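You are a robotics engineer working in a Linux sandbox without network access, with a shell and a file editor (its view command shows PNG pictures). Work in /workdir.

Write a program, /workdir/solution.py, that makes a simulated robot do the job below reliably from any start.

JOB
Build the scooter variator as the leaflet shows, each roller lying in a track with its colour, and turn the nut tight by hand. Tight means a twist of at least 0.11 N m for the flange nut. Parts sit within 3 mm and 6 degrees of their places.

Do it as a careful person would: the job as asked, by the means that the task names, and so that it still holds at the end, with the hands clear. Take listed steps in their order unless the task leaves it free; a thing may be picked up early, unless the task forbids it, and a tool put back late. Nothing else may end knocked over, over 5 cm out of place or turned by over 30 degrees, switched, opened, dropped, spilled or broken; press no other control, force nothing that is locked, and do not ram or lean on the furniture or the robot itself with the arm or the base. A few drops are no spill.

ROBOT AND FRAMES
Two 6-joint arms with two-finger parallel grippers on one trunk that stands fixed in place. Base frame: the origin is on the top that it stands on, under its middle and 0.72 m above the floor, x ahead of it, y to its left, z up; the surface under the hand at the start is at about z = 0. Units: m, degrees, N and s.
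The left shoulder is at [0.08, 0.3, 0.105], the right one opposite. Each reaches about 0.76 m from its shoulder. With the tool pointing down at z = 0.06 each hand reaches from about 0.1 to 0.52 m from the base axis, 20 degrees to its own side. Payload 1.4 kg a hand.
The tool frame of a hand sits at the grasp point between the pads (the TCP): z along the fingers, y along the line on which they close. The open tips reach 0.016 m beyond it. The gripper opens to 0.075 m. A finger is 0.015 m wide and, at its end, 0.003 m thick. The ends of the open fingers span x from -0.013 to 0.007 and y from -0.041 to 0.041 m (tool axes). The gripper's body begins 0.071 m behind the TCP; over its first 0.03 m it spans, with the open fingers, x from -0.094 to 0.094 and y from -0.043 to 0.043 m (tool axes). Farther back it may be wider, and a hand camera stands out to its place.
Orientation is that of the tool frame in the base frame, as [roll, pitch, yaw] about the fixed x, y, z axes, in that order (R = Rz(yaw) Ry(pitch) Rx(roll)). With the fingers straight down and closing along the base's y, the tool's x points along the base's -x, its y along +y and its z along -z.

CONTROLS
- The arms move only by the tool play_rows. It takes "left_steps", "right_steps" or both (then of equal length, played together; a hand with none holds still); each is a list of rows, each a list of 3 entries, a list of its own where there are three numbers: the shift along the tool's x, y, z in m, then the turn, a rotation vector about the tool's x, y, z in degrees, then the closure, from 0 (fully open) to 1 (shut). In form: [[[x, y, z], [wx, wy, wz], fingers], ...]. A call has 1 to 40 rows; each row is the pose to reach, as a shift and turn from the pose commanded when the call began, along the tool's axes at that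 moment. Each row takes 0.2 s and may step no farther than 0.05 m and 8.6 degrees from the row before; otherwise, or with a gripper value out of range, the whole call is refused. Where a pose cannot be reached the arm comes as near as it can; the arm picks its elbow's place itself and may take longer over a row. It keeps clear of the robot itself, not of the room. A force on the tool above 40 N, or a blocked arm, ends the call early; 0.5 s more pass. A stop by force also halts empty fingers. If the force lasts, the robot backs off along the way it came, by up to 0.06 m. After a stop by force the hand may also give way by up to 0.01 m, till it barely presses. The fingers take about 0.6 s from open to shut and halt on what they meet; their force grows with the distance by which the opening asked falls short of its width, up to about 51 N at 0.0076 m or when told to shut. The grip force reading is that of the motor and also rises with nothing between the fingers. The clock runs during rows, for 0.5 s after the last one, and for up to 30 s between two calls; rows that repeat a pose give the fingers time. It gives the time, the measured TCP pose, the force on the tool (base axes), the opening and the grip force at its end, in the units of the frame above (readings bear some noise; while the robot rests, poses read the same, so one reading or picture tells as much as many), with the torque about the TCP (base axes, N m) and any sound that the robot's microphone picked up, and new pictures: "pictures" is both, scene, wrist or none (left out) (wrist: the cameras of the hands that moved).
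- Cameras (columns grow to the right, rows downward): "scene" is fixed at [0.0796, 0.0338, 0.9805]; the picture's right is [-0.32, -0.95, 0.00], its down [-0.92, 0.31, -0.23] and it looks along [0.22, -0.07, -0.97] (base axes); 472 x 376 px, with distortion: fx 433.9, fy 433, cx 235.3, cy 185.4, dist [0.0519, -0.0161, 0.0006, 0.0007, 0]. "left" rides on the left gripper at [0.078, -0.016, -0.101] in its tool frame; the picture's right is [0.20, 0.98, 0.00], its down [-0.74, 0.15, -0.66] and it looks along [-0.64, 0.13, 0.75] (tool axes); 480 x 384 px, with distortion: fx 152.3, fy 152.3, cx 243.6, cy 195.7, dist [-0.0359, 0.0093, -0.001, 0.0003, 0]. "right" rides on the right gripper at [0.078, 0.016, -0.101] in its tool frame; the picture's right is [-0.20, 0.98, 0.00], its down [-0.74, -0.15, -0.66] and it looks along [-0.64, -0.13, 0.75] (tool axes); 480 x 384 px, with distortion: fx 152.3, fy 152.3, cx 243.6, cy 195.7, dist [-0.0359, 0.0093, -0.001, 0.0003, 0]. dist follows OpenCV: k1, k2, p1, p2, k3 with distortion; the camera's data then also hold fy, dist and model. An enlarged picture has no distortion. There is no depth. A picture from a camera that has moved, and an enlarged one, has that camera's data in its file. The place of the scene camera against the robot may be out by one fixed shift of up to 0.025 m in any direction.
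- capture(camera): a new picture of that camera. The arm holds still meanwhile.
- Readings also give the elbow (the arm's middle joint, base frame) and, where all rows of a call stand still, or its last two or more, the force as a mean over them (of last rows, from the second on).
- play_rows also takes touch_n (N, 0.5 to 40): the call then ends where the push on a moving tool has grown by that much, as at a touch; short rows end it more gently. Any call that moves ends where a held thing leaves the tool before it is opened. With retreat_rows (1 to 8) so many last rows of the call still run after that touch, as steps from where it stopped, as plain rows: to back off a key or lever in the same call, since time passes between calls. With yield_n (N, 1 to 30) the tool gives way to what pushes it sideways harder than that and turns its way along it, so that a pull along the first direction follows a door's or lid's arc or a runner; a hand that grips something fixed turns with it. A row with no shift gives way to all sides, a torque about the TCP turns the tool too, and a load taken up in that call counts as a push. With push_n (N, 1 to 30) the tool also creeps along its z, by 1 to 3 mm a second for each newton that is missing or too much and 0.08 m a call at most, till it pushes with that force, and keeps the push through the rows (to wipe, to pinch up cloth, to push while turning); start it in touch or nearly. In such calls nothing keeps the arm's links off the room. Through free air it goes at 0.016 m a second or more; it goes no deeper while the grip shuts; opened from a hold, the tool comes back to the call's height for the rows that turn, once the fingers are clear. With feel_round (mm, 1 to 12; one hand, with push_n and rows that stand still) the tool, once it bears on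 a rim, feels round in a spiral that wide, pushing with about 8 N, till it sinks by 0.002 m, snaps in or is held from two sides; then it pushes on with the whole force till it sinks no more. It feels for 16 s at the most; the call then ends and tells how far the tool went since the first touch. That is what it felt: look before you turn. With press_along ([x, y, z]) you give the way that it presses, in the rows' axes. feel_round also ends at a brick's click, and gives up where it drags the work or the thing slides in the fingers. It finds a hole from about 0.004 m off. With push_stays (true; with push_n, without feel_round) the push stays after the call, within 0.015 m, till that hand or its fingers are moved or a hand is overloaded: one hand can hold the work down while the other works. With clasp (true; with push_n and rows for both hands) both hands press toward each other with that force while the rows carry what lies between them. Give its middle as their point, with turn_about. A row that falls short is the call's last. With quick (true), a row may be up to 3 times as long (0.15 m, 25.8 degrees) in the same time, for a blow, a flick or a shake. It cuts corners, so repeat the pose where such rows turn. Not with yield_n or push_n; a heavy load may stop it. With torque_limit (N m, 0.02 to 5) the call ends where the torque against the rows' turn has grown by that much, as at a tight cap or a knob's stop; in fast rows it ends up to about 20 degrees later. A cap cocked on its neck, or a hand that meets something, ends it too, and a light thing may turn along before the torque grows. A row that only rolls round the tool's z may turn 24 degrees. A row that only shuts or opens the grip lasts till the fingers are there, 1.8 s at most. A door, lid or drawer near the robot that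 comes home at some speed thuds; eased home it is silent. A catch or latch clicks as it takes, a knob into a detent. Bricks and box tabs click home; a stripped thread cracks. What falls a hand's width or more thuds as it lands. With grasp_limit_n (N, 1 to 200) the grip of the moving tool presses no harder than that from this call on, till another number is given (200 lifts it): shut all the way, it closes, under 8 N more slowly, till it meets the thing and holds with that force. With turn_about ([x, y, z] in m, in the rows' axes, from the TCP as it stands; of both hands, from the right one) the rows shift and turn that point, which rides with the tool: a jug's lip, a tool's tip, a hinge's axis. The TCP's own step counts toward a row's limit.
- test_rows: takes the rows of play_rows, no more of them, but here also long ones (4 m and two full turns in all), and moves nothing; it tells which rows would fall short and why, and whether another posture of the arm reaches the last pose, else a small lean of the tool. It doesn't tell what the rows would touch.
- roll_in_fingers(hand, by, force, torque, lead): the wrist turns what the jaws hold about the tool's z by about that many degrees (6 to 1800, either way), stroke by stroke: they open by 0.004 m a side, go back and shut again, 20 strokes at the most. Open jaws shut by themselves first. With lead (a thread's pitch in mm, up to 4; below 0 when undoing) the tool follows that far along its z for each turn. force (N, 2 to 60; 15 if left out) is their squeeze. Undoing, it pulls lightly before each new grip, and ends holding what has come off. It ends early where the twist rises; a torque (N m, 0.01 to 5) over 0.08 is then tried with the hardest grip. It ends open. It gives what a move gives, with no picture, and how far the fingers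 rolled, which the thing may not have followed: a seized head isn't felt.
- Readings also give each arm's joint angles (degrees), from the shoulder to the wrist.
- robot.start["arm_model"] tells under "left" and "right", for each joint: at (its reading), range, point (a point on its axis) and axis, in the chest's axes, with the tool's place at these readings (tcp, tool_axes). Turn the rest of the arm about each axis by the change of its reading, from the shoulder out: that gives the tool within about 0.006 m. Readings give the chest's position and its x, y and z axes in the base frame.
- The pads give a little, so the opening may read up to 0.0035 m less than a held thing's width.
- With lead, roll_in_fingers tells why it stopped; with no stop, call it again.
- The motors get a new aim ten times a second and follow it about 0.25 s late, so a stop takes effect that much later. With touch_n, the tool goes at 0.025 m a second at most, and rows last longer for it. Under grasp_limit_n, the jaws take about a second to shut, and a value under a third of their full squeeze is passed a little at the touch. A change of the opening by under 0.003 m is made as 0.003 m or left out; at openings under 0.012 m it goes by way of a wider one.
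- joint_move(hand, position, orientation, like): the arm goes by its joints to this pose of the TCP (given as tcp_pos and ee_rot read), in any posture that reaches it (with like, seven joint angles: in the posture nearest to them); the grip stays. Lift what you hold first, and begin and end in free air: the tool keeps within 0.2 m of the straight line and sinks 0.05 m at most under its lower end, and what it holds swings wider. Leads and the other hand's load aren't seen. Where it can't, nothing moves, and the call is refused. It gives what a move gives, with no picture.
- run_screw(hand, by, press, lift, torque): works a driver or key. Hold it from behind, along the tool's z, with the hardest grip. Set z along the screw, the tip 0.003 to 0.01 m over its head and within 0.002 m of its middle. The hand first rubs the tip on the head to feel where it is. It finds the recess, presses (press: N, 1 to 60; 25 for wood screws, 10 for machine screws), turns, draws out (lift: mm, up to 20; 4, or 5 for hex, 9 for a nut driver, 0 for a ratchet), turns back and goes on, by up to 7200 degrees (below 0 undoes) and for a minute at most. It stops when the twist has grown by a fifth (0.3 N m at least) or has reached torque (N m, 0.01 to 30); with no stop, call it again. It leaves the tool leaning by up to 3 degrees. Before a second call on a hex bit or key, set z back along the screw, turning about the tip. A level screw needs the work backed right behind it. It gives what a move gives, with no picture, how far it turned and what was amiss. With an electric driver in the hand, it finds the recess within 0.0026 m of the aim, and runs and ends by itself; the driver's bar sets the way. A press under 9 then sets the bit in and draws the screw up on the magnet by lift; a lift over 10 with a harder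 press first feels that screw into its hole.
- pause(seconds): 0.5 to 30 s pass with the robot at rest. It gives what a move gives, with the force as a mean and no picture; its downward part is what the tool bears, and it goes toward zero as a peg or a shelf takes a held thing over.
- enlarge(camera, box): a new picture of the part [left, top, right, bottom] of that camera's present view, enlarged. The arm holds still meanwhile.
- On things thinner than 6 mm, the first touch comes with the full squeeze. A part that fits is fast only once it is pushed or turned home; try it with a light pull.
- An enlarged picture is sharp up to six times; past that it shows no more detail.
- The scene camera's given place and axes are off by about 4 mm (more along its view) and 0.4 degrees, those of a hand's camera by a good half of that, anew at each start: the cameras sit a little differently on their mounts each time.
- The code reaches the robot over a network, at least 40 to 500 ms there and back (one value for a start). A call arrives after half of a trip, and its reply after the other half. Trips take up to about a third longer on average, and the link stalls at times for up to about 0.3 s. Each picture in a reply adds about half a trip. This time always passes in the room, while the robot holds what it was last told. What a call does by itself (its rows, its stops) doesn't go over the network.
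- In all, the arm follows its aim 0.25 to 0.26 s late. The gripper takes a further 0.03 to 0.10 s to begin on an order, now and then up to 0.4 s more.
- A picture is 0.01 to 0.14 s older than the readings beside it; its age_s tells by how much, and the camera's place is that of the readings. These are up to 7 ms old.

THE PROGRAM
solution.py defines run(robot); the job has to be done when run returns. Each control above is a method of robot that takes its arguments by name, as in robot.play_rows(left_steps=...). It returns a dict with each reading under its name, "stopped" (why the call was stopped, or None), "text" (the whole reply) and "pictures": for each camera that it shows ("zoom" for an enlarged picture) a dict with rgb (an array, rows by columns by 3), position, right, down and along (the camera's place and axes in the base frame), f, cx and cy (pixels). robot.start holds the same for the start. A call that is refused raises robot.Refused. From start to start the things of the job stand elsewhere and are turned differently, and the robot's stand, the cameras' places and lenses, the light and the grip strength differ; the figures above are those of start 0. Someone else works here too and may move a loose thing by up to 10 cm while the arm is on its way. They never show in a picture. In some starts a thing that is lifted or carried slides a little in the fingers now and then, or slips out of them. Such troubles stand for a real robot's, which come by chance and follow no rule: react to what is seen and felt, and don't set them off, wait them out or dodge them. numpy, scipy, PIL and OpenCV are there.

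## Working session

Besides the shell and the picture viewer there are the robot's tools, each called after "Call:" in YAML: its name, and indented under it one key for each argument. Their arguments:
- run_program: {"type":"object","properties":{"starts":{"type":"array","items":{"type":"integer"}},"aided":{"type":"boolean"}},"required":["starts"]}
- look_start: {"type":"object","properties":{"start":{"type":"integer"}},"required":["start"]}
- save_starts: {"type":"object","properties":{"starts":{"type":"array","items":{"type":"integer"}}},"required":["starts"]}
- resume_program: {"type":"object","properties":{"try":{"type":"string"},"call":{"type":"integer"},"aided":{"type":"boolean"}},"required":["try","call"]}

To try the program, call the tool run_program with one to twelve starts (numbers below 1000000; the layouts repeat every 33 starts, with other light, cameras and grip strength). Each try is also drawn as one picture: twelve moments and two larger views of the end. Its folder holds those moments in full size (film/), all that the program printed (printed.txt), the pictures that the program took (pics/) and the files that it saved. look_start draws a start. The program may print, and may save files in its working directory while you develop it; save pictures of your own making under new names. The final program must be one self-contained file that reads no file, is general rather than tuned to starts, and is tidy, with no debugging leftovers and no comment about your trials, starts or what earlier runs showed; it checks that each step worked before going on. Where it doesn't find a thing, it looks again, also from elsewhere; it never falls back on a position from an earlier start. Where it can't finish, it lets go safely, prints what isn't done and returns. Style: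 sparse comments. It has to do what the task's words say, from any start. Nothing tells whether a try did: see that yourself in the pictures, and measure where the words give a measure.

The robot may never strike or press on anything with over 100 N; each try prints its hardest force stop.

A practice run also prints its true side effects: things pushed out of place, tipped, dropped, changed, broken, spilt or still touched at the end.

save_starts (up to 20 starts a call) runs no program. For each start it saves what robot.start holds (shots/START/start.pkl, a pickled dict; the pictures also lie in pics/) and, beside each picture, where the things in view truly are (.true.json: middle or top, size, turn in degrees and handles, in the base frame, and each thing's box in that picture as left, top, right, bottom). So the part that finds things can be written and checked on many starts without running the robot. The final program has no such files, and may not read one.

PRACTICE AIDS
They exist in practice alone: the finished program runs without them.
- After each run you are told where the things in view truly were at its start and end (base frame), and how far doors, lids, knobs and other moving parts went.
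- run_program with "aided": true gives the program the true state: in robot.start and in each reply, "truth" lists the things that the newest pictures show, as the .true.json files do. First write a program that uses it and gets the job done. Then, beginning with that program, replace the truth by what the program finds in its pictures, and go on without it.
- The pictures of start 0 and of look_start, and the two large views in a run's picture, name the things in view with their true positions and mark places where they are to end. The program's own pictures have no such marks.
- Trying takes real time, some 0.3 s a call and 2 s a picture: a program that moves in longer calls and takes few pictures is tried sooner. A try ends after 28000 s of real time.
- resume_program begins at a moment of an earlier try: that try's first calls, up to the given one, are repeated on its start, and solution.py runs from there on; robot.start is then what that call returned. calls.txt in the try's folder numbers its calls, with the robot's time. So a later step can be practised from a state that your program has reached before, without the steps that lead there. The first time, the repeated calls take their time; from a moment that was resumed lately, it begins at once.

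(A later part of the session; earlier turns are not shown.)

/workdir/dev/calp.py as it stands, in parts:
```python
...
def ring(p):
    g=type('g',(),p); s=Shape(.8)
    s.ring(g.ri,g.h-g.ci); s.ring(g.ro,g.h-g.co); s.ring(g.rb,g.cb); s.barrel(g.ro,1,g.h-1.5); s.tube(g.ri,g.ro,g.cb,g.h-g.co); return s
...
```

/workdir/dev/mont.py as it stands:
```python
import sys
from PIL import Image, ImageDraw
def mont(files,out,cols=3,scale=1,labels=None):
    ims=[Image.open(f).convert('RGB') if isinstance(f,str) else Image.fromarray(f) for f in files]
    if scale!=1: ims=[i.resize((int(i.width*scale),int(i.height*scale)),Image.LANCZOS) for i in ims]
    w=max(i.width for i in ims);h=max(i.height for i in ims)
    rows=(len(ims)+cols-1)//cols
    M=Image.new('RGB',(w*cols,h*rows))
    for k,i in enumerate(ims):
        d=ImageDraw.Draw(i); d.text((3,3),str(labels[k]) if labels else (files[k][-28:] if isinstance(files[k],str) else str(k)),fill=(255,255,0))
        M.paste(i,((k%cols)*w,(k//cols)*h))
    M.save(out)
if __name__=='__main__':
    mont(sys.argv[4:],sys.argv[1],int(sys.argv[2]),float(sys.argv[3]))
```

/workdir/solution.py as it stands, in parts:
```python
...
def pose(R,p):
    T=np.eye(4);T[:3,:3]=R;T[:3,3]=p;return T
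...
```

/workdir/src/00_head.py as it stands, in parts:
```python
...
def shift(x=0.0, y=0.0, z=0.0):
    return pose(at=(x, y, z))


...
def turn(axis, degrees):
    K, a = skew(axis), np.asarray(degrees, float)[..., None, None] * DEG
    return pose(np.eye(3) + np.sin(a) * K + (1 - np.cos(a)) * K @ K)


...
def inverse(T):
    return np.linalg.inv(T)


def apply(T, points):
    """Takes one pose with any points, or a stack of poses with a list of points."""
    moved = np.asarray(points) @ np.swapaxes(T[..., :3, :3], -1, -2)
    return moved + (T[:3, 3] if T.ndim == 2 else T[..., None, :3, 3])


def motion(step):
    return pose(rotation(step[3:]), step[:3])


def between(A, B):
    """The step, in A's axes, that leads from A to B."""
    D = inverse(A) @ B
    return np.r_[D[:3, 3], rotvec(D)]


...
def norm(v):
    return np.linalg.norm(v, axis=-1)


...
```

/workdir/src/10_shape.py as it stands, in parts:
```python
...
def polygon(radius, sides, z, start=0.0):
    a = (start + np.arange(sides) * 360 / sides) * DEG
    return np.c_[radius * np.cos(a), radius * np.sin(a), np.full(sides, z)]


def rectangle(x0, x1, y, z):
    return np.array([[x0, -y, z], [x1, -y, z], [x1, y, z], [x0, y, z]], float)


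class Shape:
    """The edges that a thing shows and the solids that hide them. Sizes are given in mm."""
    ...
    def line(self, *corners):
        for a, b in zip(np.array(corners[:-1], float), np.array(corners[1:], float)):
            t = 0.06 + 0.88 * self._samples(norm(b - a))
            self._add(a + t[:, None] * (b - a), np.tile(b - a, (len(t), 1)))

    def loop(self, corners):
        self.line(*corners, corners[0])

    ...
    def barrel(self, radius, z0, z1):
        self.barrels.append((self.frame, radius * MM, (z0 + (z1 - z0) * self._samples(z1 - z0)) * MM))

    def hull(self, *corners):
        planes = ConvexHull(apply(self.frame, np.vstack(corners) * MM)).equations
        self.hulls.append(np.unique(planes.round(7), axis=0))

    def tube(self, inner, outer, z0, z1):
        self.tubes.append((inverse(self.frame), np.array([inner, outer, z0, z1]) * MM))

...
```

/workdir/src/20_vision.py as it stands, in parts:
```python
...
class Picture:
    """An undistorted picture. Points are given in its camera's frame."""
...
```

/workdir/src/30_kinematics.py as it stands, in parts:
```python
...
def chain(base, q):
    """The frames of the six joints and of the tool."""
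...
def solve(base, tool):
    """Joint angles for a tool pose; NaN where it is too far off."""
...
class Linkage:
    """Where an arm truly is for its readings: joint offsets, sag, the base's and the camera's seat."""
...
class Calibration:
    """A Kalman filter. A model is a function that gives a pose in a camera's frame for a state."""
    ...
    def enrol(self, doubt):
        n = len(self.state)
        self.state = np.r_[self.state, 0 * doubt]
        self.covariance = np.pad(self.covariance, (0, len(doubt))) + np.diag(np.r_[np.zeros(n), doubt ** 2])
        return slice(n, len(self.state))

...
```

View /workdir/view/z.png

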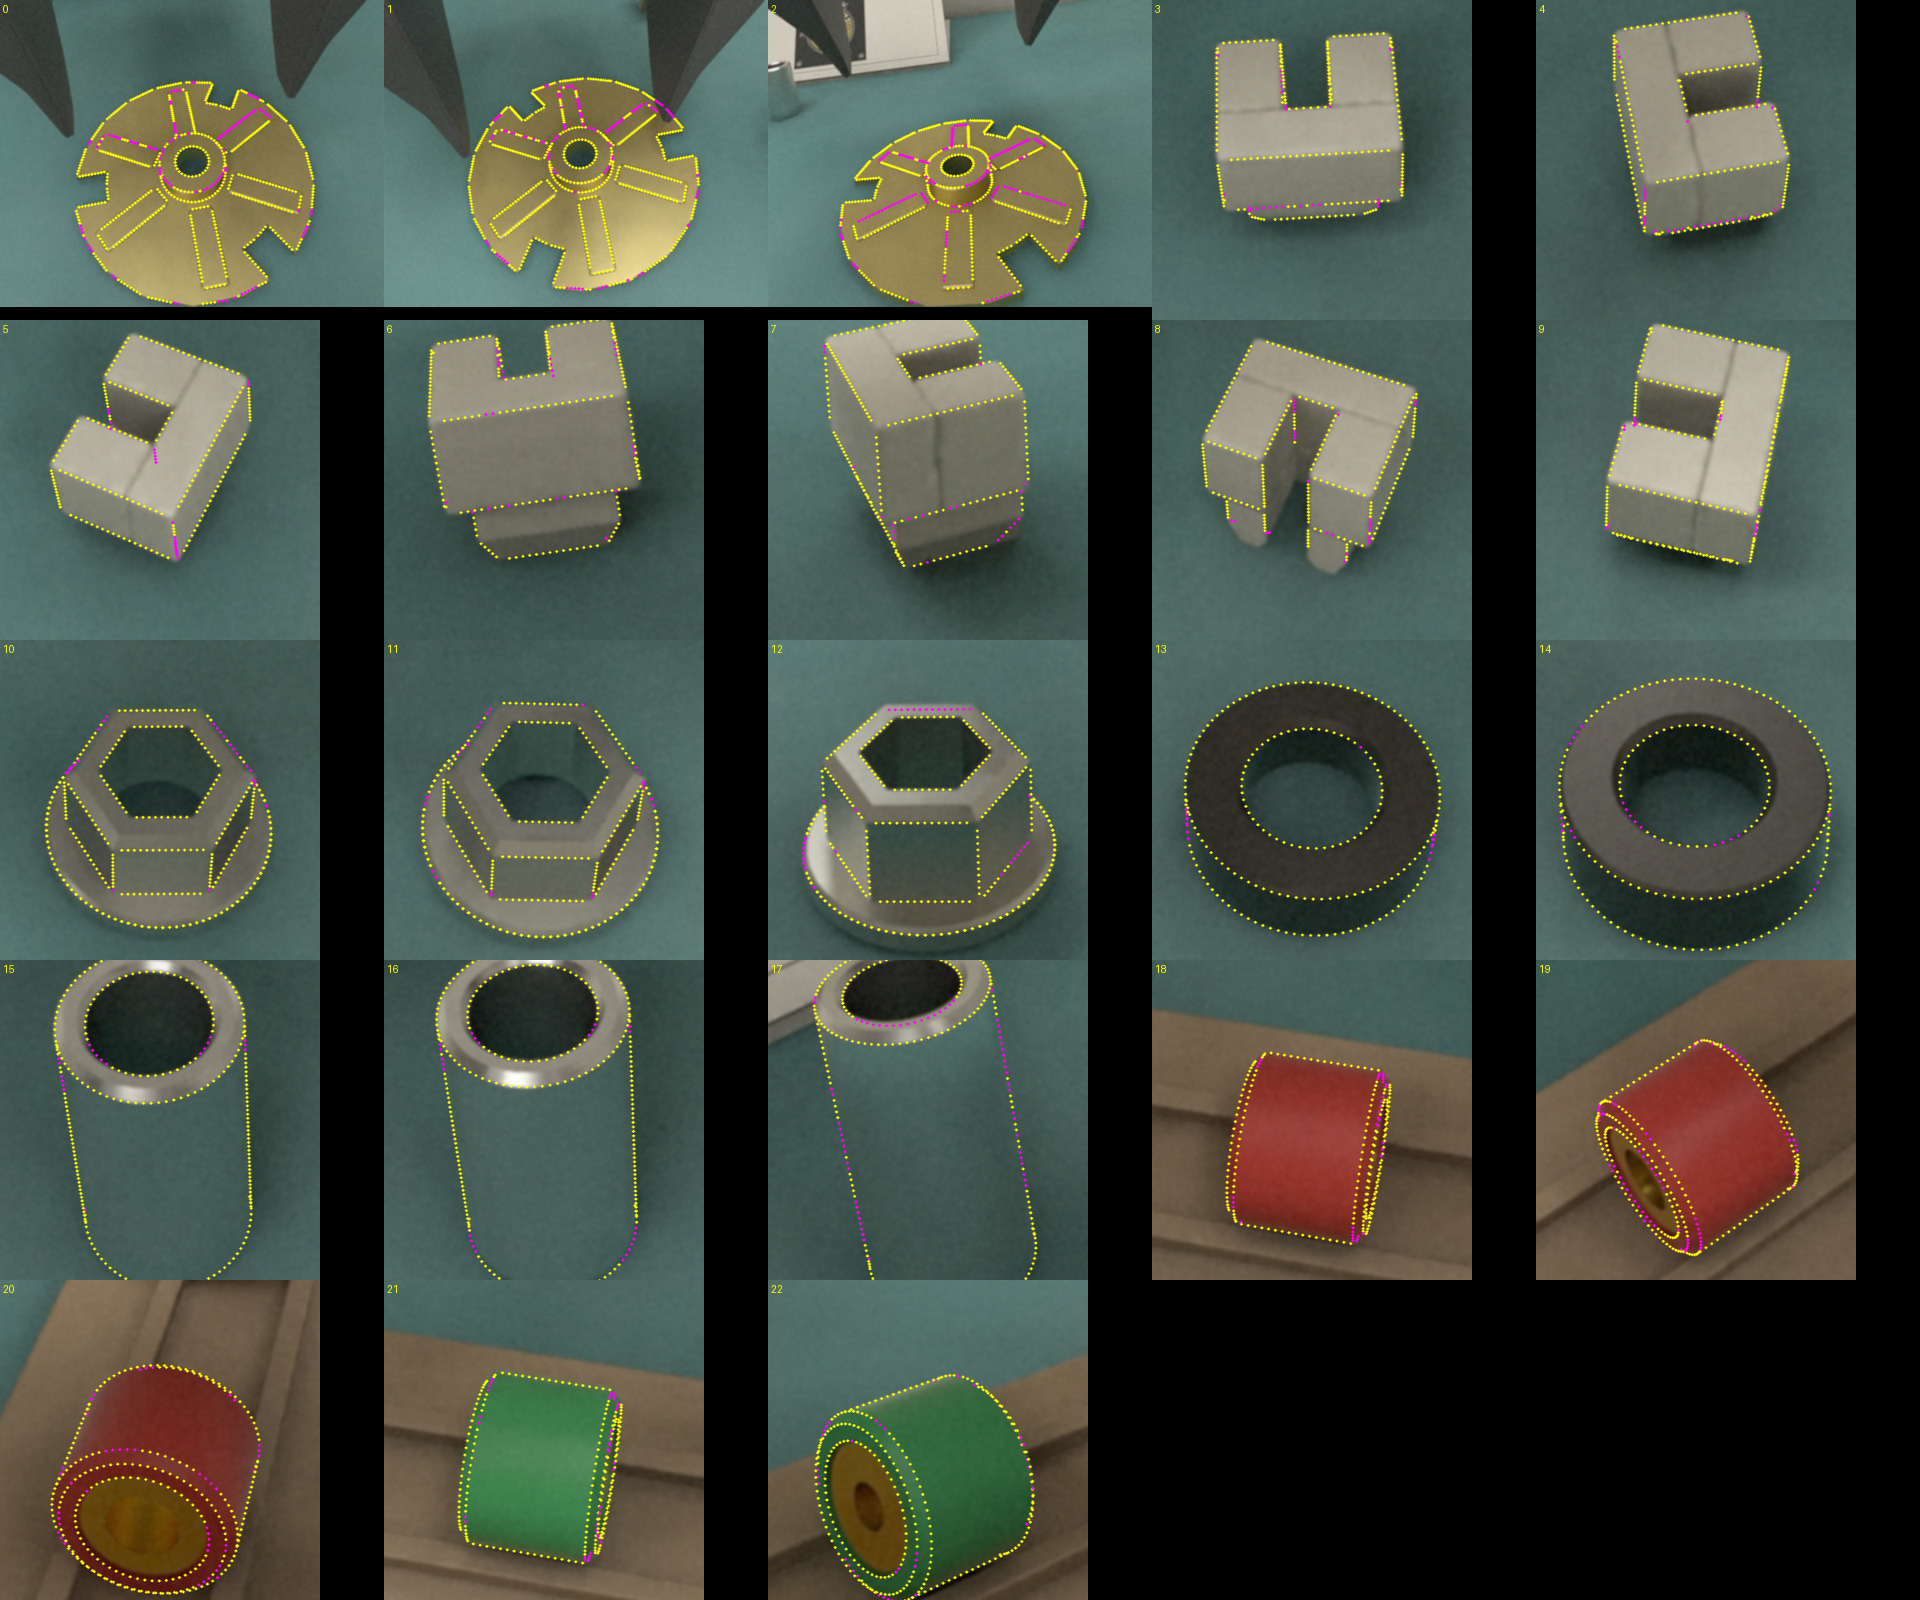

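```bash
cd /workdir; export OMP_NUM_THREADS=1; cat > src/15_models.py <<'E'
TRACKS = 30 + 60 * np.arange(6)
FINS = 60 + 120 * np.arange(3)
SHAFT_TOP = 95.1 * MM


def fixture_shape():
    """The pulley half, clamped on its base plate around the shaft."""
    s = Shape(2)

    def bolt(x, y, top):
        s.frame = shift(x * MM, y * MM)
        s.loop(polygon(5.45, 6, top))
        s.ring(6.38, top - 5.35)
        s.hull(polygon(5.45, 6, top), polygon(5.45, 6, top - 5.35))

    for radius, z in (52.43, 58.04), (56, 57.2), (56, 36.9), (11.54, 50.2), (14.97, 49.55), (4.75, 95.1):
        s.ring(radius, z)
    for sizes in (52.43, 56, 37, 57.2), (0, 56, 37, 42.5), (11.54, 15, 42, 49.7), (0, 7, 42, 74), (0, 5.9, 74, 94), (0, 4.7, 90, 95.1):
        s.tube(*sizes)
    s.barrel(6.96, 53, 73)
    s.barrel(5.96, 77, 92)
    s.loop(rectangle(-80, 80, 80, 6))
    s.hull(rectangle(-80, 80, 80, 6), rectangle(-80, 80, 80, 0))
    for x, y, _ in rectangle(-69.06, 69.06, 69.06, 0):
        bolt(x, y, 13)
    for a in TRACKS:
        s.frame = turn(Z, a)
        s.line((27.05, -7.58, 43.2), (27.05, 7.58, 43.2))
        s.line((44, -7.58, 51), (52.08, -7.58, 54.7), (52.08, 7.58, 54.7), (44, 7.58, 51))
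        s.hull(rectangle(27.05, 52.08, 7.58, 43.2), rectangle(52, 52.08, 7.58, 54.7))
        for side in -1, 1:
            s.line((20, side * 9.14, 52.2), (50, side * 9.14, 52.2))
            s.line((20, side * 10.3, 52.1), (50, side * 10.3, 52.1))
            s.hull([(r, side * y, z) for r in (18, 51) for y, z in ((8, 42), (8, 49.7), (9.14, 52.2), (10.3, 52.1), (10.3, 42))])
        s.frame = s.frame @ shift(44 * MM, 0, 51 * MM) @ turn(Y, -24.7)
        s.ring(4.06, 0)
    for a in FINS:
        s.frame = turn(Z, a)
        for side in -1, 1:
            s.line(*[(r, side * y, z) for r, y, z in ((42.03, 2, 51), (42.03, 2, 67.05), (52.63, 2, 67.05), (52.63, 2, 51))])
            s.line(*[(r, side * y, z) for r, y, z in ((42.03, 2, 67.05), (42.03, 0.68, 70.2), (52.63, 0.68, 70.2), (52.63, 2, 67.05))])
        s.hull(rectangle(42.03, 52.63, 2, 42), rectangle(42.03, 52.63, 2, 67.05), rectangle(42.03, 52.63, 0.68, 70.2))
        s.frame = turn(Z, a + 30)
        s.loop(rectangle(53.2, 69.1, 6.6, 61.75))
        s.hull(rectangle(53.2, 69.1, 6.6, 61.75), rectangle(53.2, 69.1, 6.6, 58))
        s.hull(rectangle(59, 69.1, 7, 58), rectangle(59, 69.1, 7, 6))
        bolt(*apply(s.frame, [63.1, 0, 0])[:2], 67.8)
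    return s


def finger_corners(side, opening):
    """Front and back edges of a finger, inside and outside, from the tip up: 4 x 4 points in mm."""
    levels = [(16, -4, 0, 3.1), (6, -14.5, 0.15, 4.9), (-10.45, -29, 1, 7.95), (-40, -57, 2.7, 19.9)]
    points = [[(6.5, inner, z), (6.5, outer, z), (back, inner + 2.5, z), (back, inner, z)] for z, back, inner, outer in levels]
    return (np.array(points) + Y * opening / MM / 2) * [1, side, 1]


def finger_shape(opening):
    s = Shape(1)
    for side in -1, 1:
        c = finger_corners(side, opening)
        s.line(*c[[0, 2, 3], 1])
        s.line(*c[1:, 3])
        s.line(c[0, 0], c[0, 1])
        s.hull(*c[:3])
        s.hull(*c[2:], c[3] + 1.2 * (c[3] - c[2]))
    return s


def ring_shape(inner, outer, height, bevel):
    s = Shape(1)
    for z in 0.8, height - 0.8:
        s.ring(inner, z)
    for z in bevel, height - bevel:
        s.ring(outer, z)
    s.barrel(outer, 1.5, height - 1.5)
    s.tube(inner, outer, bevel, height - bevel)
    return s


def roller_shape():
    """Its axis is y and its origin is its middle."""
    s = Shape(1)
    s.frame = turn(X, 90)
    for side in -1, 1:
        s.ring(8.96, side * 6.1)
        s.ring(8, side * 7)
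        s.ring(6.4, side * 7)
    s.barrel(8.96, -6, 6)
    s.tube(0, 8.96, -6.1, 6.1)
    s.tube(0, 8, -7, 7)
    return s


def plate_shape():
    """It has a notch at +x."""
    s = Shape(2)
    for radius, z in (13.73, 11.2), (7.08, 11.2), (14.1, 3.2):
        s.ring(radius, z)
    s.tube(7.08, 13.73, 3, 11.2)
    s.tube(7.08, 37, 0, 3.1)
    a = np.linspace(7.86, 112.14, 7) * DEG
    rim = np.c_[51 * np.cos(a), 51 * np.sin(a), 0 * a + 3.2]
    for notch in 0, 120, 240:
        s.frame = turn(Z, notch)
        s.line(rim[0] * [1, -1, 1], (36.8, -7, 3.2), (37.4, 0, 3.2), (36.8, 7, 3.2), *rim)
        s.hull(rim, rim * [1, 1, 0], [(12, 7, 3.1), (0, 14, 3.1)])
        for rib in 30, 90:
            s.frame = turn(Z, notch + rib)
            s.loop(rectangle(16.9, 45.8, 4.44, 3.45))
    return s


def piece_shape():
    """Its slot opens toward +x."""
    def outline(back, front, half, slot, z):
        corners = [(back, half), (front, half), (front, slot), (-1.57, slot)]
        return np.array([(x, -y, z) for x, y in corners] + [(x, y, z) for x, y in corners[::-1]])

    s = Shape(1)
    top, chin = outline(-7, 7, 9.03, 2.46, 17), outline(-7, 7, 9.03, 2.46, 7.5)
    neck, knee, foot = outline(-5.43, 7, 6.75, 2.46, 7.5), outline(-5.43, 7, 6.75, 2.46, 3.3), outline(-4.1, 7, 5.15, 3.7, 0)
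    s.loop(top)
    for level in chin, foot:
        s.line(*level[5:], *level[:3])
    for i in 0, 1, 2, 5, 6, 7:
        s.line(top[i], chin[i])
        s.line(neck[i], knee[i], foot[i])
    for block in [0, 1, 2, 3], [4, 5, 6, 7], [0, 3, 4, 7]:
        s.hull(top[block], chin[block])
        s.hull(neck[block], knee[block], foot[block])
    return s


def nut_shape():
    """Two of its flats face along y."""
    s = Shape(1)
    shoulder, root = polygon(9.85, 6, 10.85), polygon(9.85, 6, 2.45)
    for corners in polygon(6.38, 6, 12), shoulder, root:
        s.loop(corners)
    for a, b in zip(shoulder, root):
        s.line(a, b)
    s.ring(12, 1.9)
    s.ring(6.4, 0)
    s.hull(root, shoulder, polygon(8.6, 6, 12))
    s.tube(0, 12, 0, 1.9)
    return s
E
cat > src/35_arm.py <<'E'
# ---------------------------------------------------------------- arms

OPEN = 0.075


class Arm:
    """Moves by joint angles, which it turns into rows; q is where the joints read, aim where they are told to be."""

    def __init__(self, robot, side, calibration):
        self.robot, self.side, self.calibration = robot, side, calibration
        self.outward = 1 if side == "left" else -1
        self.base = shift(*robot.start["chest position"]) @ shift(0.06, 0.3 * self.outward)
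        self.note(robot.start)
        self.mount = inverse(chain(self.base, self.q)[-1]) @ Picture(robot.start["pictures"][side]).stated
        self.slot = calibration.enrol(Linkage.DOUBT)
        self.aim, self.closure = self.q, 0.0

    def note(self, reply):
        rot = Rotation.from_euler("xyz", reply[self.side + "_ee_rot"], degrees=True).as_matrix()
        self.q = solve(self.base, pose(rot, reply[self.side + "_tcp_pos"]))
        self.opening = reply[self.side + "_gripper_width"]
        return reply

    def linkage(self, state=None):
        return Linkage(self.base, self.mount, (self.calibration.state if state is None else state)[self.slot])

    def tool(self):
        return self.linkage().tool(self.q)

    def anchor(self):
        """Makes the commanded pose known again."""
        T = chain(self.base, self.aim)[-1]
        angles = Rotation.from_matrix(T[:3, :3]).as_euler("xyz", degrees=True)
        self.note(self.robot.joint_move(hand=self.side, position=T[:3, 3].tolist(), orientation=angles.tolist()))

    def play(self, aims, **options):
        aims = np.clip(aims, LOW, HIGH)
        for first in range(0, len(aims), 40):
            here, some = chain(self.base, self.aim)[-1], aims[first:first + 40]
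            steps = [between(here, T) for T in chain(self.base, some)[-1]]
            rows = [[s[:3].tolist(), (s[3:] / DEG).tolist(), self.closure] for s in steps]
            reply = self.note(self.robot.play_rows(**{self.side + "_steps": rows}, **options))
            self.aim = some[-1]
        return reply
E
cat > exp/e5.py <<'E'
import pickle
def run(robot):
    C=Calibration(); A=Arm(robot,'right',C); A.anchor(); log=[]
    def go(q,n):
        r=A.play(np.linspace(A.aim,q,n+1)[1:]); log.append((A.aim,A.q,r['right_wrist_force'],r['clock']))
    q0=solve(A.base,shift(.33,-.25,.1)@turn(Z,30)@turn(Y,180)); go(q0,10)
    for k in range(3): go(q0,1)
    for d in [.15]*8+[-.15]*14+[.15]*14+[-.5]*4+[.5]*4+[-.05]*20: go(A.aim+d,1)
    for rep in range(3):
        go(q0+np.random.default_rng(rep).normal(size=6)*2,3)
        r=A.play(np.array([q0+a*(-1)**i for i,a in enumerate([1,.8,.6,.45,.3,.15,0])])); log.append((A.aim,A.q,r['right_wrist_force'],r['clock']))
    for r in (.2,.3,.4):
        q0=solve(A.base,shift(.06+r,-.3,.1)@turn(Z,60)@turn(Y,180)); go(q0,15); go(q0+2,3); go(q0,3); go(q0-2,3); go(q0,3)
    for a,q,f,c in log: print(np.round(a-log[0][0],2),np.round(a-q,2),f,c)
    pickle.dump(log,open('log.pkl','wb'))
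E
cat src/*.py exp/e5.py > solution.py; python3 -c "
exec(open('/workdir/dev/lib.py').read())
for f in (fixture_shape,roller_shape,plate_shape,piece_shape,nut_shape): print(len(f().points))
finger_shape(.02)"
```

```text
1965
292
505
266
307
```

Call:
run_program:
  starts: [0]

```text
start 0: the program crashed; ended at 62 s after 75 calls; force stops 0; side effects: none; picture: runs/009_start0/film.png
truly, at the start (base frame, m): long steel sleeve middle [0.471, -0.087, 0.019], turned -13.0 degrees; red roller middle [0.264, 0.239, 0.019], turned -172.0 degrees; red roller middle [0.271, 0.184, 0.019], turned -172.0 degrees; red roller middle [0.279, 0.13, 0.019], turned -172.0 degrees; green roller middle [0.375, 0.282, 0.019], turned -161.0 degrees; green roller middle [0.392, 0.23, 0.019], turned -161.0 degrees; green roller middle [0.41, 0.178, 0.019], turned -161.0 degrees; notched ramp plate middle [0.375, -0.215, 0.006], turned -62.0 degrees; white slide piece middle [0.147, -0.196, 0.009], turned 174.0 degrees; white slide piece middle [0.282, -0.248, 0.009], turned -9.0 degrees; white slide piece middle [0.364, -0.331, 0.009], turned 41.0 degrees; short black spacer middle [0.108, -0.102, 0.004], turned -96.0 degrees; flange nut middle [0.168, -0.154, 0.006], turned -143.0 degrees; grooved roller strip middle [0.392, 0.23, 0.006], turned -71.0 degrees; grooved roller strip middle [0.271, 0.184, 0.006], turned -82.0 degrees; belt spray can middle [0.675, 0.5, 0.095], turned -65.0 degrees
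truly, at the end (base frame, m): long steel sleeve middle [0.471, -0.087, 0.019], turned -13.0 degrees; red roller middle [0.264, 0.239, 0.019], turned -172.0 degrees; red roller middle [0.271, 0.184, 0.019], turned -172.0 degrees; red roller middle [0.279, 0.13, 0.019], turned -172.0 degrees; green roller middle [0.375, 0.282, 0.019], turned -161.0 degrees; green roller middle [0.392, 0.23, 0.019], turned -161.0 degrees; green roller middle [0.41, 0.178, 0.019], turned -161.0 degrees; notched ramp plate middle [0.375, -0.215, 0.006], turned -62.0 degrees; white slide piece middle [0.147, -0.196, 0.009], turned 174.0 degrees; white slide piece middle [0.282, -0.248, 0.009], turned -9.0 degrees; white slide piece middle [0.364, -0.331, 0.009], turned 41.0 degrees; short black spacer middle [0.108, -0.102, 0.004], turned -96.0 degrees; flange nut middle [0.168, -0.154, 0.006], turned -143.0 degrees; grooved roller strip middle [0.392, 0.23, 0.006], turned -71.0 degrees; grooved roller strip middle [0.271, 0.184, 0.006], turned -82.0 degrees; belt spray can middle [0.675, 0.5, 0.095], turned -65.0 degrees
Traceback (most recent call last):
  File "solution.py", line 610, in run
    r=A.play(np.array([q0+a*(-1)**i for i,a in enumerate([1,.8,.6,.45,.3,.15,0])])); log.append((A.aim,A.q,r['right_wrist_force'],r['clock']))
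  File "solution.py", line 597, in play
    reply = self.note(self.robot.play_rows(**{self.side + "_steps": rows}, **options))
                      ~~~~~~~~~~~~~~~~~~~~^^^^^^^^^^^^^^^^^^^^^^^^^^^^^^^^^^^^^^^^^^^
Refused: row 1 steps farther than a row can; nothing moved
```

```bash
cd /workdir; export OMP_NUM_THREADS=1; python3 - <<'E'
s=open('src/35_arm.py').read()
s=s.replace('''    def play(self, aims, **options):
        aims = np.clip(aims, LOW, HIGH)
''','''    def play(self, waypoints, pace=0.035, **options):
        aims = [self.aim]
        for q in np.clip(waypoints, LOW, HIGH):
            tools = chain(self.base, np.linspace(aims[-1], q, 11))[-1]
            steps = np.array([between(a, b) for a, b in zip(tools, tools[1:])])
            rows = int(10 * max(norm(steps[:, :3]).max() / pace, norm(steps[:, 3:]).max() / (7.5 * DEG))) + 1
            aims += list(np.linspace(aims[-1], q, rows + 1)[1:])
        aims = np.array(aims[1:])
''')
open('src/35_arm.py','w').write(s)
E
cat src/*.py exp/e5.py > solution.py
```

```text
(no output)
```

Call:
run_program:
  starts: [0]

```text
start 0: the program ran to its end; ended at 89 s after 90 calls; force stops 0; side effects: none; picture: runs/010_start0/film.png
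truly, at the start (base frame, m): long steel sleeve middle [0.471, -0.087, 0.019], turned -13.0 degrees; red roller middle [0.264, 0.239, 0.019], turned -172.0 degrees; red roller middle [0.271, 0.184, 0.019], turned -172.0 degrees; red roller middle [0.279, 0.13, 0.019], turned -172.0 degrees; green roller middle [0.375, 0.282, 0.019], turned -161.0 degrees; green roller middle [0.392, 0.23, 0.019], turned -161.0 degrees; green roller middle [0.41, 0.178, 0.019], turned -161.0 degrees; notched ramp plate middle [0.375, -0.215, 0.006], turned -62.0 degrees; white slide piece middle [0.147, -0.196, 0.009], turned 174.0 degrees; white slide piece middle [0.282, -0.248, 0.009], turned -9.0 degrees; white slide piece middle [0.364, -0.331, 0.009], turned 41.0 degrees; short black spacer middle [0.108, -0.102, 0.004], turned -96.0 degrees; flange nut middle [0.168, -0.154, 0.006], turned -143.0 degrees; grooved roller strip middle [0.392, 0.23, 0.006], turned -71.0 degrees; grooved roller strip middle [0.271, 0.184, 0.006], turned -82.0 degrees; belt spray can middle [0.675, 0.5, 0.095], turned -65.0 degrees
truly, at the end (base frame, m): long steel sleeve middle [0.471, -0.087, 0.019], turned -13.0 degrees; red roller middle [0.264, 0.239, 0.019], turned -172.0 degrees; red roller middle [0.271, 0.184, 0.019], turned -172.0 degrees; red roller middle [0.279, 0.13, 0.019], turned -172.0 degrees; green roller middle [0.375, 0.282, 0.019], turned -161.0 degrees; green roller middle [0.392, 0.23, 0.019], turned -161.0 degrees; green roller middle [0.41, 0.178, 0.019], turned -161.0 degrees; notched ramp plate middle [0.375, -0.215, 0.006], turned -62.0 degrees; white slide piece middle [0.147, -0.196, 0.009], turned 174.0 degrees; white slide piece middle [0.282, -0.248,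 0.009], turned -9.0 degrees; white slide piece middle [0.364, -0.331, 0.009], turned 41.0 degrees; short black spacer middle [0.108, -0.102, 0.004], turned -96.0 degrees; flange nut middle [0.168, -0.154, 0.006], turned -143.0 degrees; grooved roller strip middle [0.392, 0.23, 0.006], turned -71.0 degrees; grooved roller strip middle [0.271, 0.184, 0.006], turned -82.0 degrees; leaflet middle [0.624, 0.0, 0.133], turned -90.0 degrees
1  0.11 -0.28] [0.2, -0.3, -0.2] 52.3
[0.3 0.3 0.3 0.3 0.3 0.3] [-0.28 -0.16 -0.09 -0.01 -0.03 -0.38] [-0.8, 0.4, 1.0] 53.1
[0.25 0.25 0.25 0.25 0.25 0.25] [-0.36  0.   -0.22  0.23 -0.07 -0.36] [-1.0, -1.7, -0.6] 53.8
[0.2 0.2 0.2 0.2 0.2 0.2] [-0.22  0.01 -0.34  0.19 -0.12 -0.42] [0.3, 0.6, -0.6] 54.6
[ 0.25 -0.26  1.28  0.21 -1.07  0.72] [-0.09 -0.07 -0.1   0.21 -0.17 -0.12] [1.5, 0.6, -0.3] 55.8
[0. 0. 0. 0. 0. 0.] [-0.07  0.14 -0.24  0.2   0.03 -0.07] [-1.7, 0.8, 0.1] 57.7
[ 0.69  1.64  0.66 -2.61  1.81  0.89] [-0.02  0.38 -0.04  0.04  0.14  0.09] [-1.9, -0.6, 0.7] 58.9
[0. 0. 0. 0. 0. 0.] [-0.14  0.17 -0.37  0.26  0.12 -0.04] [-2.6, -0.5, -0.2] 60.9
[ 0.38 -1.05 -0.83 -4.88  3.6   2.29] [ 0.2   0.2  -0.44  0.09  0.45 -0.04] [-2.2, -0.4, -1.8] 62.0
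[0. 0. 0. 0. 0. 0.] [-0.07  0.22 -0.35  0.16 -0.1   0.03] [1.0, 0.4, 0.6] 64.2
[-3.400e+00 -1.989e+01  1.987e+01  2.000e-02 -0.000e+00 -3.340e+01] [-0.42  0.23 -0.08  0.06  0.09 -0.22] [0.2, -0.4, -1.1] 67.8
[ -1.4  -17.89  21.87   2.02   2.   -31.4 ] [ 0.23  0.53 -0.06  0.04  0.32  0.12] [-3.5, 0.4, -1.6] 68.9
[-3.400e+00 -1.989e+01  1.987e+01  2.000e-02 -0.000e+00 -3.340e+01] [ 0.09  0.08 -0.19 -0.16 -0.17 -0.11] [2.5, 2.6, 1.5] 70.1
[ -5.4  -21.89  17.87  -1.98  -2.   -35.4 ] [ 0.14  0.21 -0.28  0.02 -0.02 -0.02] [3.6, 1.3, 2.1] 71.5
[-3.400e+00 -1.989e+01  1.987e+01  2.000e-02 -0.000e+00 -3.340e+01] [ 0.06  0.45 -0.25  0.06  0.31  0.06] [-3.1, -0.6, -1.0] 72.6
[ -6.41   1.7   -2.03   0.33  -0.   -36.41] [-0.13  0.2  -0.36 -0.16  0.24 -0.03] [-1.2, -0.7, -1.5] 76.2
[-4.410e+00  3.700e+00 -3.000e-02  2.330e+00  2.000e+00 -3.441e+01] [ 0.07  0.36  0.24 -0.12  0.52  0.16] [1.1, -0.4, 0.9] 77.3
[ -6.41   1.7   -2.03   0.33  -0.   -36.41] [-0.18  0.21 -0.61  0.04  0.02 -0.28] [0.7, 0.9, -0.7] 78.5
[ -8.41  -0.3   -4.03  -1.67  -2.   -38.41] [-0.28  0.07 -0.73  0.24 -0.28 -0.21] [1.3, -0.5, -0.4] 79.7
[ -6.41   1.7   -2.03   0.33  -0.   -36.41] [ 0.2   0.43 -0.28  0.35  0.5   0.39] [1.8, -0.6, 1.4] 80.8
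[ -8.    25.31 -35.39  10.08  -0.   -38.  ] [-0.07  0.47 -0.32  0.16  0.27  0.13] [4.0, 0.0, 1.6] 84.4
[ -6.    27.31 -33.39  12.08   2.   -36.  ] [ 0.12  0.78 -0.68  0.56  0.4   0.01] [0.2, 0.0, 0.5] 85.6
[ -8.    25.31 -35.39  10.08  -0.   -38.  ] [-0.24  0.23 -1.08  0.68 -0.24 -0.34] [-5.3, 1.2, -3.0] 86.8
[-10.    23.31 -37.39   8.08  -2.   -40.  ] [-0.11 -0.12 -0.4  -0.05 -0.06 -0.04] [4.2, 0.7, 0.5] 88.0
[ -8.    25.31 -35.39  10.08  -0.   -38.  ] [-0.04  0.26 -0.19  0.18  0.19  0.15] [2.3, 0.0, 0.9] 89.2
```

```bash
cd /workdir; python3 - <<'E'
import pickle,numpy as np,glob
log=pickle.load(open(sorted(glob.glob('runs/*/log.pkl'))[-1],'rb'))
np.set_printoptions(precision=2,suppress=True,linewidth=170)
for i,(a,q,f,c) in enumerate(log):
    if i<4 or (i<26) or 40<=i<50 or i%4==0 or i>66: print(i,round((a-log[0][0])[0],2),a-q,np.round(f))
E
```

```text
0 0.0 [ 0.06 -0.5   0.36 -0.07  0.04 -0.24] [4. 0. 2.]
1 0.0 [ 0.03 -0.41  0.24 -0.08  0.13 -0.17] [ 1.  0. -0.]
2 0.0 [ 0.02 -0.5   0.35 -0.2   0.11 -0.18] [0. 0. 0.]
3 0.0 [ 0.02 -0.5   0.35 -0.2   0.11 -0.18] [1. 1. 0.]
4 0.15 [-0.01 -0.1  -0.02  0.22  0.26 -0.11] [5. 1. 2.]
5 0.3 [ 0.12  0.09 -0.06  0.3   0.13 -0.18] [4. 1. 1.]
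6 0.45 [ 0.04  0.1   0.04  0.15  0.14 -0.16] [1. 0. 0.]
7 0.6 [0.11 0.11 0.08 0.27 0.21 0.11] [-0. -0.  1.]
8 0.75 [ 0.29  0.26 -0.11  0.34  0.35  0.08] [0. 1. 0.]
9 0.9 [0.24 0.05 0.07 0.2  0.12 0.03] [-0.  0.  0.]
10 1.05 [0.37 0.18 0.25 0.03 0.28 0.15] [-1. -0.  1.]
11 1.2 [ 0.31 -0.02  0.18  0.01  0.12  0.18] [1. 0. 0.]
12 1.05 [ 0.14 -0.15  0.01 -0.14 -0.03  0.01] [-2.  0.  1.]
13 0.9 [ 0.16 -0.17 -0.12 -0.06 -0.07 -0.16] [-2.  0. -0.]
14 0.75 [ 0.09 -0.08 -0.23 -0.1  -0.12 -0.03] [3. 0. 0.]
15 0.6 [-0.07 -0.03 -0.18 -0.01  0.01  0.02] [-3. -1. -1.]
16 0.45 [ 0.01 -0.09 -0.26 -0.   -0.15 -0.1 ] [-0.  1. -1.]
17 0.3 [-0.16 -0.24 -0.12 -0.13 -0.31 -0.26] [-0.  1. -0.]
18 0.15 [ 0.11 -0.15 -0.24  0.04  0.01  0.11] [ 1.  0. -1.]
19 0.0 [-0.06 -0.32 -0.03 -0.2  -0.27 -0.16] [ 0.  1. -0.]
20 -0.15 [-0.2  -0.24 -0.   -0.15 -0.34 -0.2 ] [0. 1. 1.]
21 -0.3 [-0.1  -0.17 -0.12 -0.03 -0.13 -0.2 ] [0. 0. 0.]
22 -0.45 [-0.23 -0.3   0.1  -0.25 -0.28 -0.33] [ 0.  1. -0.]
23 -0.6 [-0.22 -0.39  0.02 -0.32 -0.47 -0.32] [-0.  1. -1.]
24 -0.75 [-0.09 -0.42  0.16 -0.27 -0.21 -0.2 ] [-1.  0. -1.]
25 -0.9 [-0.1  -0.5   0.15 -0.45 -0.3  -0.31] [0. 1. 0.]
28 -0.45 [ 0.2   0.3  -0.58  0.34  0.09  0.1 ] [-5. -1. -2.]
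32 0.15 [-0.05  0.49 -0.51  0.46  0.15  0.25] [4. 1. 1.]
36 0.75 [ 0.12  0.15 -0.06  0.15  0.16  0.11] [2. 0. 2.]
40 0.7 [-0.17 -0.18 -0.31 -0.07 -0.17 -0.09] [-1.  0. -0.]
41 0.2 [-0.19 -0.34 -0.05 -0.47 -0.13 -0.19] [3. 0. 0.]
42 -0.3 [-0.13  0.11 -0.56  0.13 -0.12 -0.13] [-4. -0. -1.]
43 -0.8 [-0.   -0.29 -0.27 -0.08 -0.04 -0.11] [-5.  0. -3.]
44 -0.3 [ 0.25  0.2  -0.06  0.17  0.18  0.24] [ 0. -0.  0.]
45 0.2 [ 0.1   0.42 -0.1   0.18  0.17  0.1 ] [3. 1. 0.]
46 0.7 [0.16 0.34 0.04 0.3  0.19 0.05] [-0. -1.  0.]
47 1.2 [ 0.03  0.3  -0.07  0.15  0.09  0.  ] [-3. -1. -0.]
48 1.15 [-0.01  0.2  -0.13  0.16  0.04 -0.04] [-1.  0.  0.]
49 1.1 [ 0.03  0.12 -0.14  0.07  0.08 -0.  ] [-1. -1. -0.]
52 0.95 [-0.02  0.26 -0.41  0.36 -0.   -0.13] [-2.  2. -0.]
56 0.75 [-0.11 -0.01 -0.11 -0.03  0.06 -0.12] [ 0. -0.  0.]
60 0.55 [-0.15  0.04 -0.17  0.01 -0.16 -0.35] [-4. -1. -1.]
64 0.35 [-0.18 -0.13 -0.01  0.01  0.11 -0.28] [ 0. -0. -0.]
67 0.2 [-0.22  0.01 -0.34  0.19 -0.12 -0.42] [ 0.  1. -1.]
68 0.25 [-0.09 -0.07 -0.1   0.21 -0.17 -0.12] [ 2.  1. -0.]
69 0.0 [-0.07  0.14 -0.24  0.2   0.03 -0.07] [-2.  1.  0.]
70 0.69 [-0.02  0.38 -0.04  0.04  0.14  0.09] [-2. -1.  1.]
71 0.0 [-0.14  0.17 -0.37  0.26  0.12 -0.04] [-3. -0. -0.]
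72 0.38 [ 0.2   0.2  -0.44  0.09  0.45 -0.04] [-2. -0. -2.]
73 0.0 [-0.07  0.22 -0.35  0.16 -0.1   0.03] [1. 0. 1.]
74 -3.4 [-0.42  0.23 -0.08  0.06  0.09 -0.22] [ 0. -0. -1.]
75 -1.4 [ 0.23  0.53 -0.06  0.04  0.32  0.12] [-4.  0. -2.]
76 -3.4 [ 0.09  0.08 -0.19 -0.16 -0.17 -0.11] [2. 3. 2.]
77 -5.4 [ 0.14  0.21 -0.28  0.02 -0.02 -0.02] [4. 1. 2.]
78 -3.4 [ 0.06  0.45 -0.25  0.06  0.31  0.06] [-3. -1. -1.]
79 -6.41 [-0.13  0.2  -0.36 -0.16  0.24 -0.03] [-1. -1. -2.]
80 -4.41 [ 0.07  0.36  0.24 -0.12  0.52  0.16] [ 1. -0.  1.]
81 -6.41 [-0.18  0.21 -0.61  0.04  0.02 -0.28] [ 1.  1. -1.]
82 -8.41 [-0.28  0.07 -0.73  0.24 -0.28 -0.21] [ 1. -0. -0.]
83 -6.41 [ 0.2   0.43 -0.28  0.35  0.5   0.39] [ 2. -1.  1.]
84 -8.0 [-0.07  0.47 -0.32  0.16  0.27  0.13] [4. 0. 2.]
85 -6.0 [ 0.12  0.78 -0.68  0.56  0.4   0.01] [0. 0. 0.]
86 -8.0 [-0.24  0.23 -1.08  0.68 -0.24 -0.34] [-5.  1. -3.]
87 -10.0 [-0.11 -0.12 -0.4  -0.05 -0.06 -0.04] [4. 1. 0.]
88 -8.0 [-0.04  0.26 -0.19  0.18  0.19  0.15] [2. 0. 1.]
```

```bash
cd /workdir; cat > exp/e6.py <<'E'
import pickle
def run(robot):
    C=Calibration(); A=Arm(robot,'right',C); A.anchor(); log=[]; rng=np.random.default_rng(0); tip=np.array([0,0,.025])
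    now=lambda:chain(A.base,A.q)[-1]; cmd=lambda:chain(A.base,A.aim)[-1]
    def line(T,n):
        c=cmd(); s=between(c,T); A.play([solve(A.base,c@motion(s*t)) for t in np.arange(1,n+1)/n])
    for gain in (1,.6):
      for k in range(10):
        G=shift(.06,-.3)@turn(Z,rng.uniform(-10,10))@shift(.37,0,.09)@turn(Z,rng.uniform(-90,90))@turn(Y,180)
        A.play([solve(A.base,shift(z=.02)@G)]); line(G,4); es=[]
        for i in range(14):
            e=apply(G,tip)-apply(now(),tip); es.append(e*1e3)
            if norm(e[:2])<.4*MM: break
            line(shift(*(gain*e*[1,1,.5]))@cmd(),1)
        ds=[]
        for j in range(3):
            line(shift(z=-.004)@cmd(),2); ds.append((apply(G,tip)-apply(now(),tip))*1e3+[0,0,-4*(j+1)])
        log.append((gain,np.array(es),np.array(ds),between(G,now())[3:]/DEG))
    pickle.dump(log,open('log.pkl','wb'))
E
cat src/*.py exp/e6.py > solution.py
```

```text
(no output)
```

Call:
run_program:
  starts: [0]

```text
start 0: the program ran to its end; ended at 195 s after 178 calls; force stops 0; side effects: none; picture: runs/011_start0/film.png
truly, at the start (base frame, m): long steel sleeve middle [0.471, -0.087, 0.019], turned -13.0 degrees; red roller middle [0.264, 0.239, 0.019], turned -172.0 degrees; red roller middle [0.271, 0.184, 0.019], turned -172.0 degrees; red roller middle [0.279, 0.13, 0.019], turned -172.0 degrees; green roller middle [0.375, 0.282, 0.019], turned -161.0 degrees; green roller middle [0.392, 0.23, 0.019], turned -161.0 degrees; green roller middle [0.41, 0.178, 0.019], turned -161.0 degrees; notched ramp plate middle [0.375, -0.215, 0.006], turned -62.0 degrees; white slide piece middle [0.147, -0.196, 0.009], turned 174.0 degrees; white slide piece middle [0.282, -0.248, 0.009], turned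 -9.0 degrees; white slide piece middle [0.364, -0.331, 0.009], turned 41.0 degrees; short black spacer middle [0.108, -0.102, 0.004], turned -96.0 degrees; flange nut middle [0.168, -0.154, 0.006], turned -143.0 degrees; grooved roller strip middle [0.392, 0.23, 0.006], turned -71.0 degrees; grooved roller strip middle [0.271, 0.184, 0.006], turned -82.0 degrees; belt spray can middle [0.675, 0.5, 0.095], turned -65.0 degrees
truly, at the end (base frame, m): long steel sleeve middle [0.471, -0.087, 0.019], turned -13.0 degrees; red roller middle [0.264, 0.239, 0.019], turned -172.0 degrees; red roller middle [0.271, 0.184, 0.019], turned -172.0 degrees; red roller middle [0.279, 0.13, 0.019], turned -172.0 degrees; green roller middle [0.375, 0.282, 0.019], turned -161.0 degrees; green roller middle [0.392, 0.23, 0.019], turned -161.0 degrees; green roller middle [0.41, 0.178, 0.019], turned -161.0 degrees; notched ramp plate middle [0.375, -0.215, 0.006], turned -62.0 degrees; white slide piece middle [0.147, -0.196, 0.009], turned 174.0 degrees; white slide piece middle [0.282, -0.248, 0.009], turned -9.0 degrees; white slide piece middle [0.364, -0.331, 0.009], turned 41.0 degrees; short black spacer middle [0.108, -0.102, 0.004], turned -96.0 degrees; flange nut middle [0.168, -0.154, 0.006], turned -143.0 degrees; grooved roller strip middle [0.392, 0.23, 0.006], turned -71.0 degrees; grooved roller strip middle [0.271, 0.184, 0.006], turned -82.0 degrees; leaflet middle [0.624, 0.0, 0.133], turned -90.0 degrees
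```

```bash
cd /workdir; python3 - <<'E'
import pickle,numpy as np,glob
log=pickle.load(open(sorted(glob.glob('runs/*/log.pkl'))[-1],'rb'))
np.set_printoptions(precision=1,suppress=True,linewidth=170)
for g,es,ds,r in log: print(g,np.linalg.norm(es[:,:2],axis=1),es[0],es[-1,2].round(1),'|',*ds,r)
E
```

```text
1 [1.5 0.1] [ 0.9 -1.2  0.3] -0.0 | [-1.5 -0.6 -2.7] [-1.5 -0.3 -3.3] [-0.3 -0.1 -2.8] [-0.1  0.  -0.1]
1 [0.8 0.7 1.  0.3] [ 0.5 -0.6 -0.6] -0.2 | [-0.9  0.6 -0.7] [0.2 0.1 0.3] [-0.4  1.  -1.1] [-0.3 -0.2 -0.2]
1 [0.7 0.5 0.6 0.3] [ 0.1  0.7 -0.6] -0.1 | [-1.4 -0.8 -1.9] [-1.6 -0.8 -2.2] [-1.5 -0.8 -1.4] [ 0.3 -0.1  0.1]
1 [0.8 0.6 0.6 0.6 0.8 0.8 0.8 0.6 0.6 0.6 0.4 0.8 0.1] [ 0.2 -0.8 -0.9] 0.3 | [-0.7  0.1 -2.1] [-1.8  0.3 -3.6] [-1.1 -0.6 -3.6] [ 0.1 -0.2 -0.1]
1 [0.5 0.5 0.5 0.7 0.2] [ 0.3  0.3 -0.4] -0.1 | [-0.8 -0.4 -0.7] [-0.5 -0.2 -1.3] [-0.8  0.1 -0.7] [ 0.3 -0.1  0.2]
1 [0.7 0.2] [ 0.7 -0.2 -2. ] -0.6 | [ 0.3  0.2 -0.4] [-0.6  0.  -0.8] [-0.1 -0.5 -0.2] [-0.2 -0.1 -0.1]
1 [0.8 0.5 1.  0.5 0.5 0.4] [ 0.5  0.6 -2.4] 0.7 | [-1.1  0.1 -1.5] [-0.4  1.  -0.8] [-1.2  0.7 -1.1] [-0.3 -0.1  0.3]
1 [0.5 0.8 0.1] [ 0.3 -0.3 -1.7] -0.4 | [-0.   0.1 -0. ] [-0.   0.   0.4] [-0.4 -0.4 -0.4] [-0.3 -0.3  0.2]
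1 [0.4] [ 0.2 -0.3  0.2] 0.2 | [ 0.4 -0.1  0.7] [-0.2  0.1 -1.3] [ 0.2  0.7 -0.7] [ 0.  -0.3  0.2]
1 [1.4 1.4 1.4 1.3 0.8 0.4] [ 1.4 -0.1  0.6] 1.2 | [-0.5  0.7 -0.6] [-0.6  0.5 -1.4] [-1.   0.4 -2.2] [-0.1 -0.1 -0. ]
0.6 [0.7 0.7 0.8 0.5 0.5 0.5 1.  1.3 0.9 0.5 0.5 0.5 1.5 1.2] [ 0.5 -0.5  0.1] 0.9 | [-1.2  0.3 -2.6] [-1.1  0.7 -3.6] [-1.6  0.7 -4. ] [-0.2 -0.2 -0.2]
0.6 [0.3] [ 0.3 -0.   0.2] 0.2 | [ 0.6 -0.   0.1] [ 1.   0.2 -0. ] [ 0.4 -0.  -1.7] [ 0.  -0.3  0.1]
0.6 [0.8 0.7 0.7 1.  0.5 0.2] [-0.1 -0.8 -2. ] 0.9 | [-1.2 -0.3 -1.6] [-1.5  0.3 -2.1] [-0.5  0.3 -0.8] [-0.2 -0.1 -0. ]
0.6 [0.4] [ 0.3  0.2 -1.1] -1.1 | [-0.  -0.1 -1.8] [ 0.7 -0.  -1.6] [-0.2 -0.2 -2.1] [ 0.2 -0.  -0. ]
0.6 [0.9 0.7 0.5 0.7 0.7 0.2] [-0.8  0.4 -0.6] 0.2 | [-1.2  0.1 -2.1] [-0.2  0.4 -1.3] [-0.4 -0.2 -2.1] [ 0.1 -0.2 -0. ]
0.6 [0.1] [ 0.1  0.1 -0.4] -0.4 | [ 0.4 -0.4 -0.4] [ 0.7 -0.5 -1.1] [ 0.4 -0.7 -1.5] [-0.  -0.1 -0.1]
0.6 [1.7 1.4 0.5 0.5 0.4] [ 1.1 -1.3  1.1] -0.3 | [-0.2 -0.  -2. ] [ 0.2 -0.  -0.6] [-0.   0.6 -2. ] [-0.  -0.1 -0.1]
0.6 [1.  0.5 0.7 0.7 0.7 0.5 0.4] [ 0.4  0.9 -1.1] -0.1 | [ 0.  -0.4 -0.7] [-0.2 -0.2 -0.5] [-0.1 -0.8 -1. ] [-0.2  0.  -0.2]
0.6 [1.9 1.2 0.4 0.4 1.1 1.2 1.  0. ] [1.9 0.2 0.2] 1.1 | [0.5 1.1 1.3] [0.2 0.8 0.2] [-0.  -0.3 -0.6] [ 0.  -0.1  0.1]
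0.6 [0.1] [-0.1  0.1 -0.4] -0.4 | [-0.6  0.3 -0.9] [ 0.2  0.6 -0.3] [-0.4 -0.  -0.2] [-0.  -0.3 -0. ]
```

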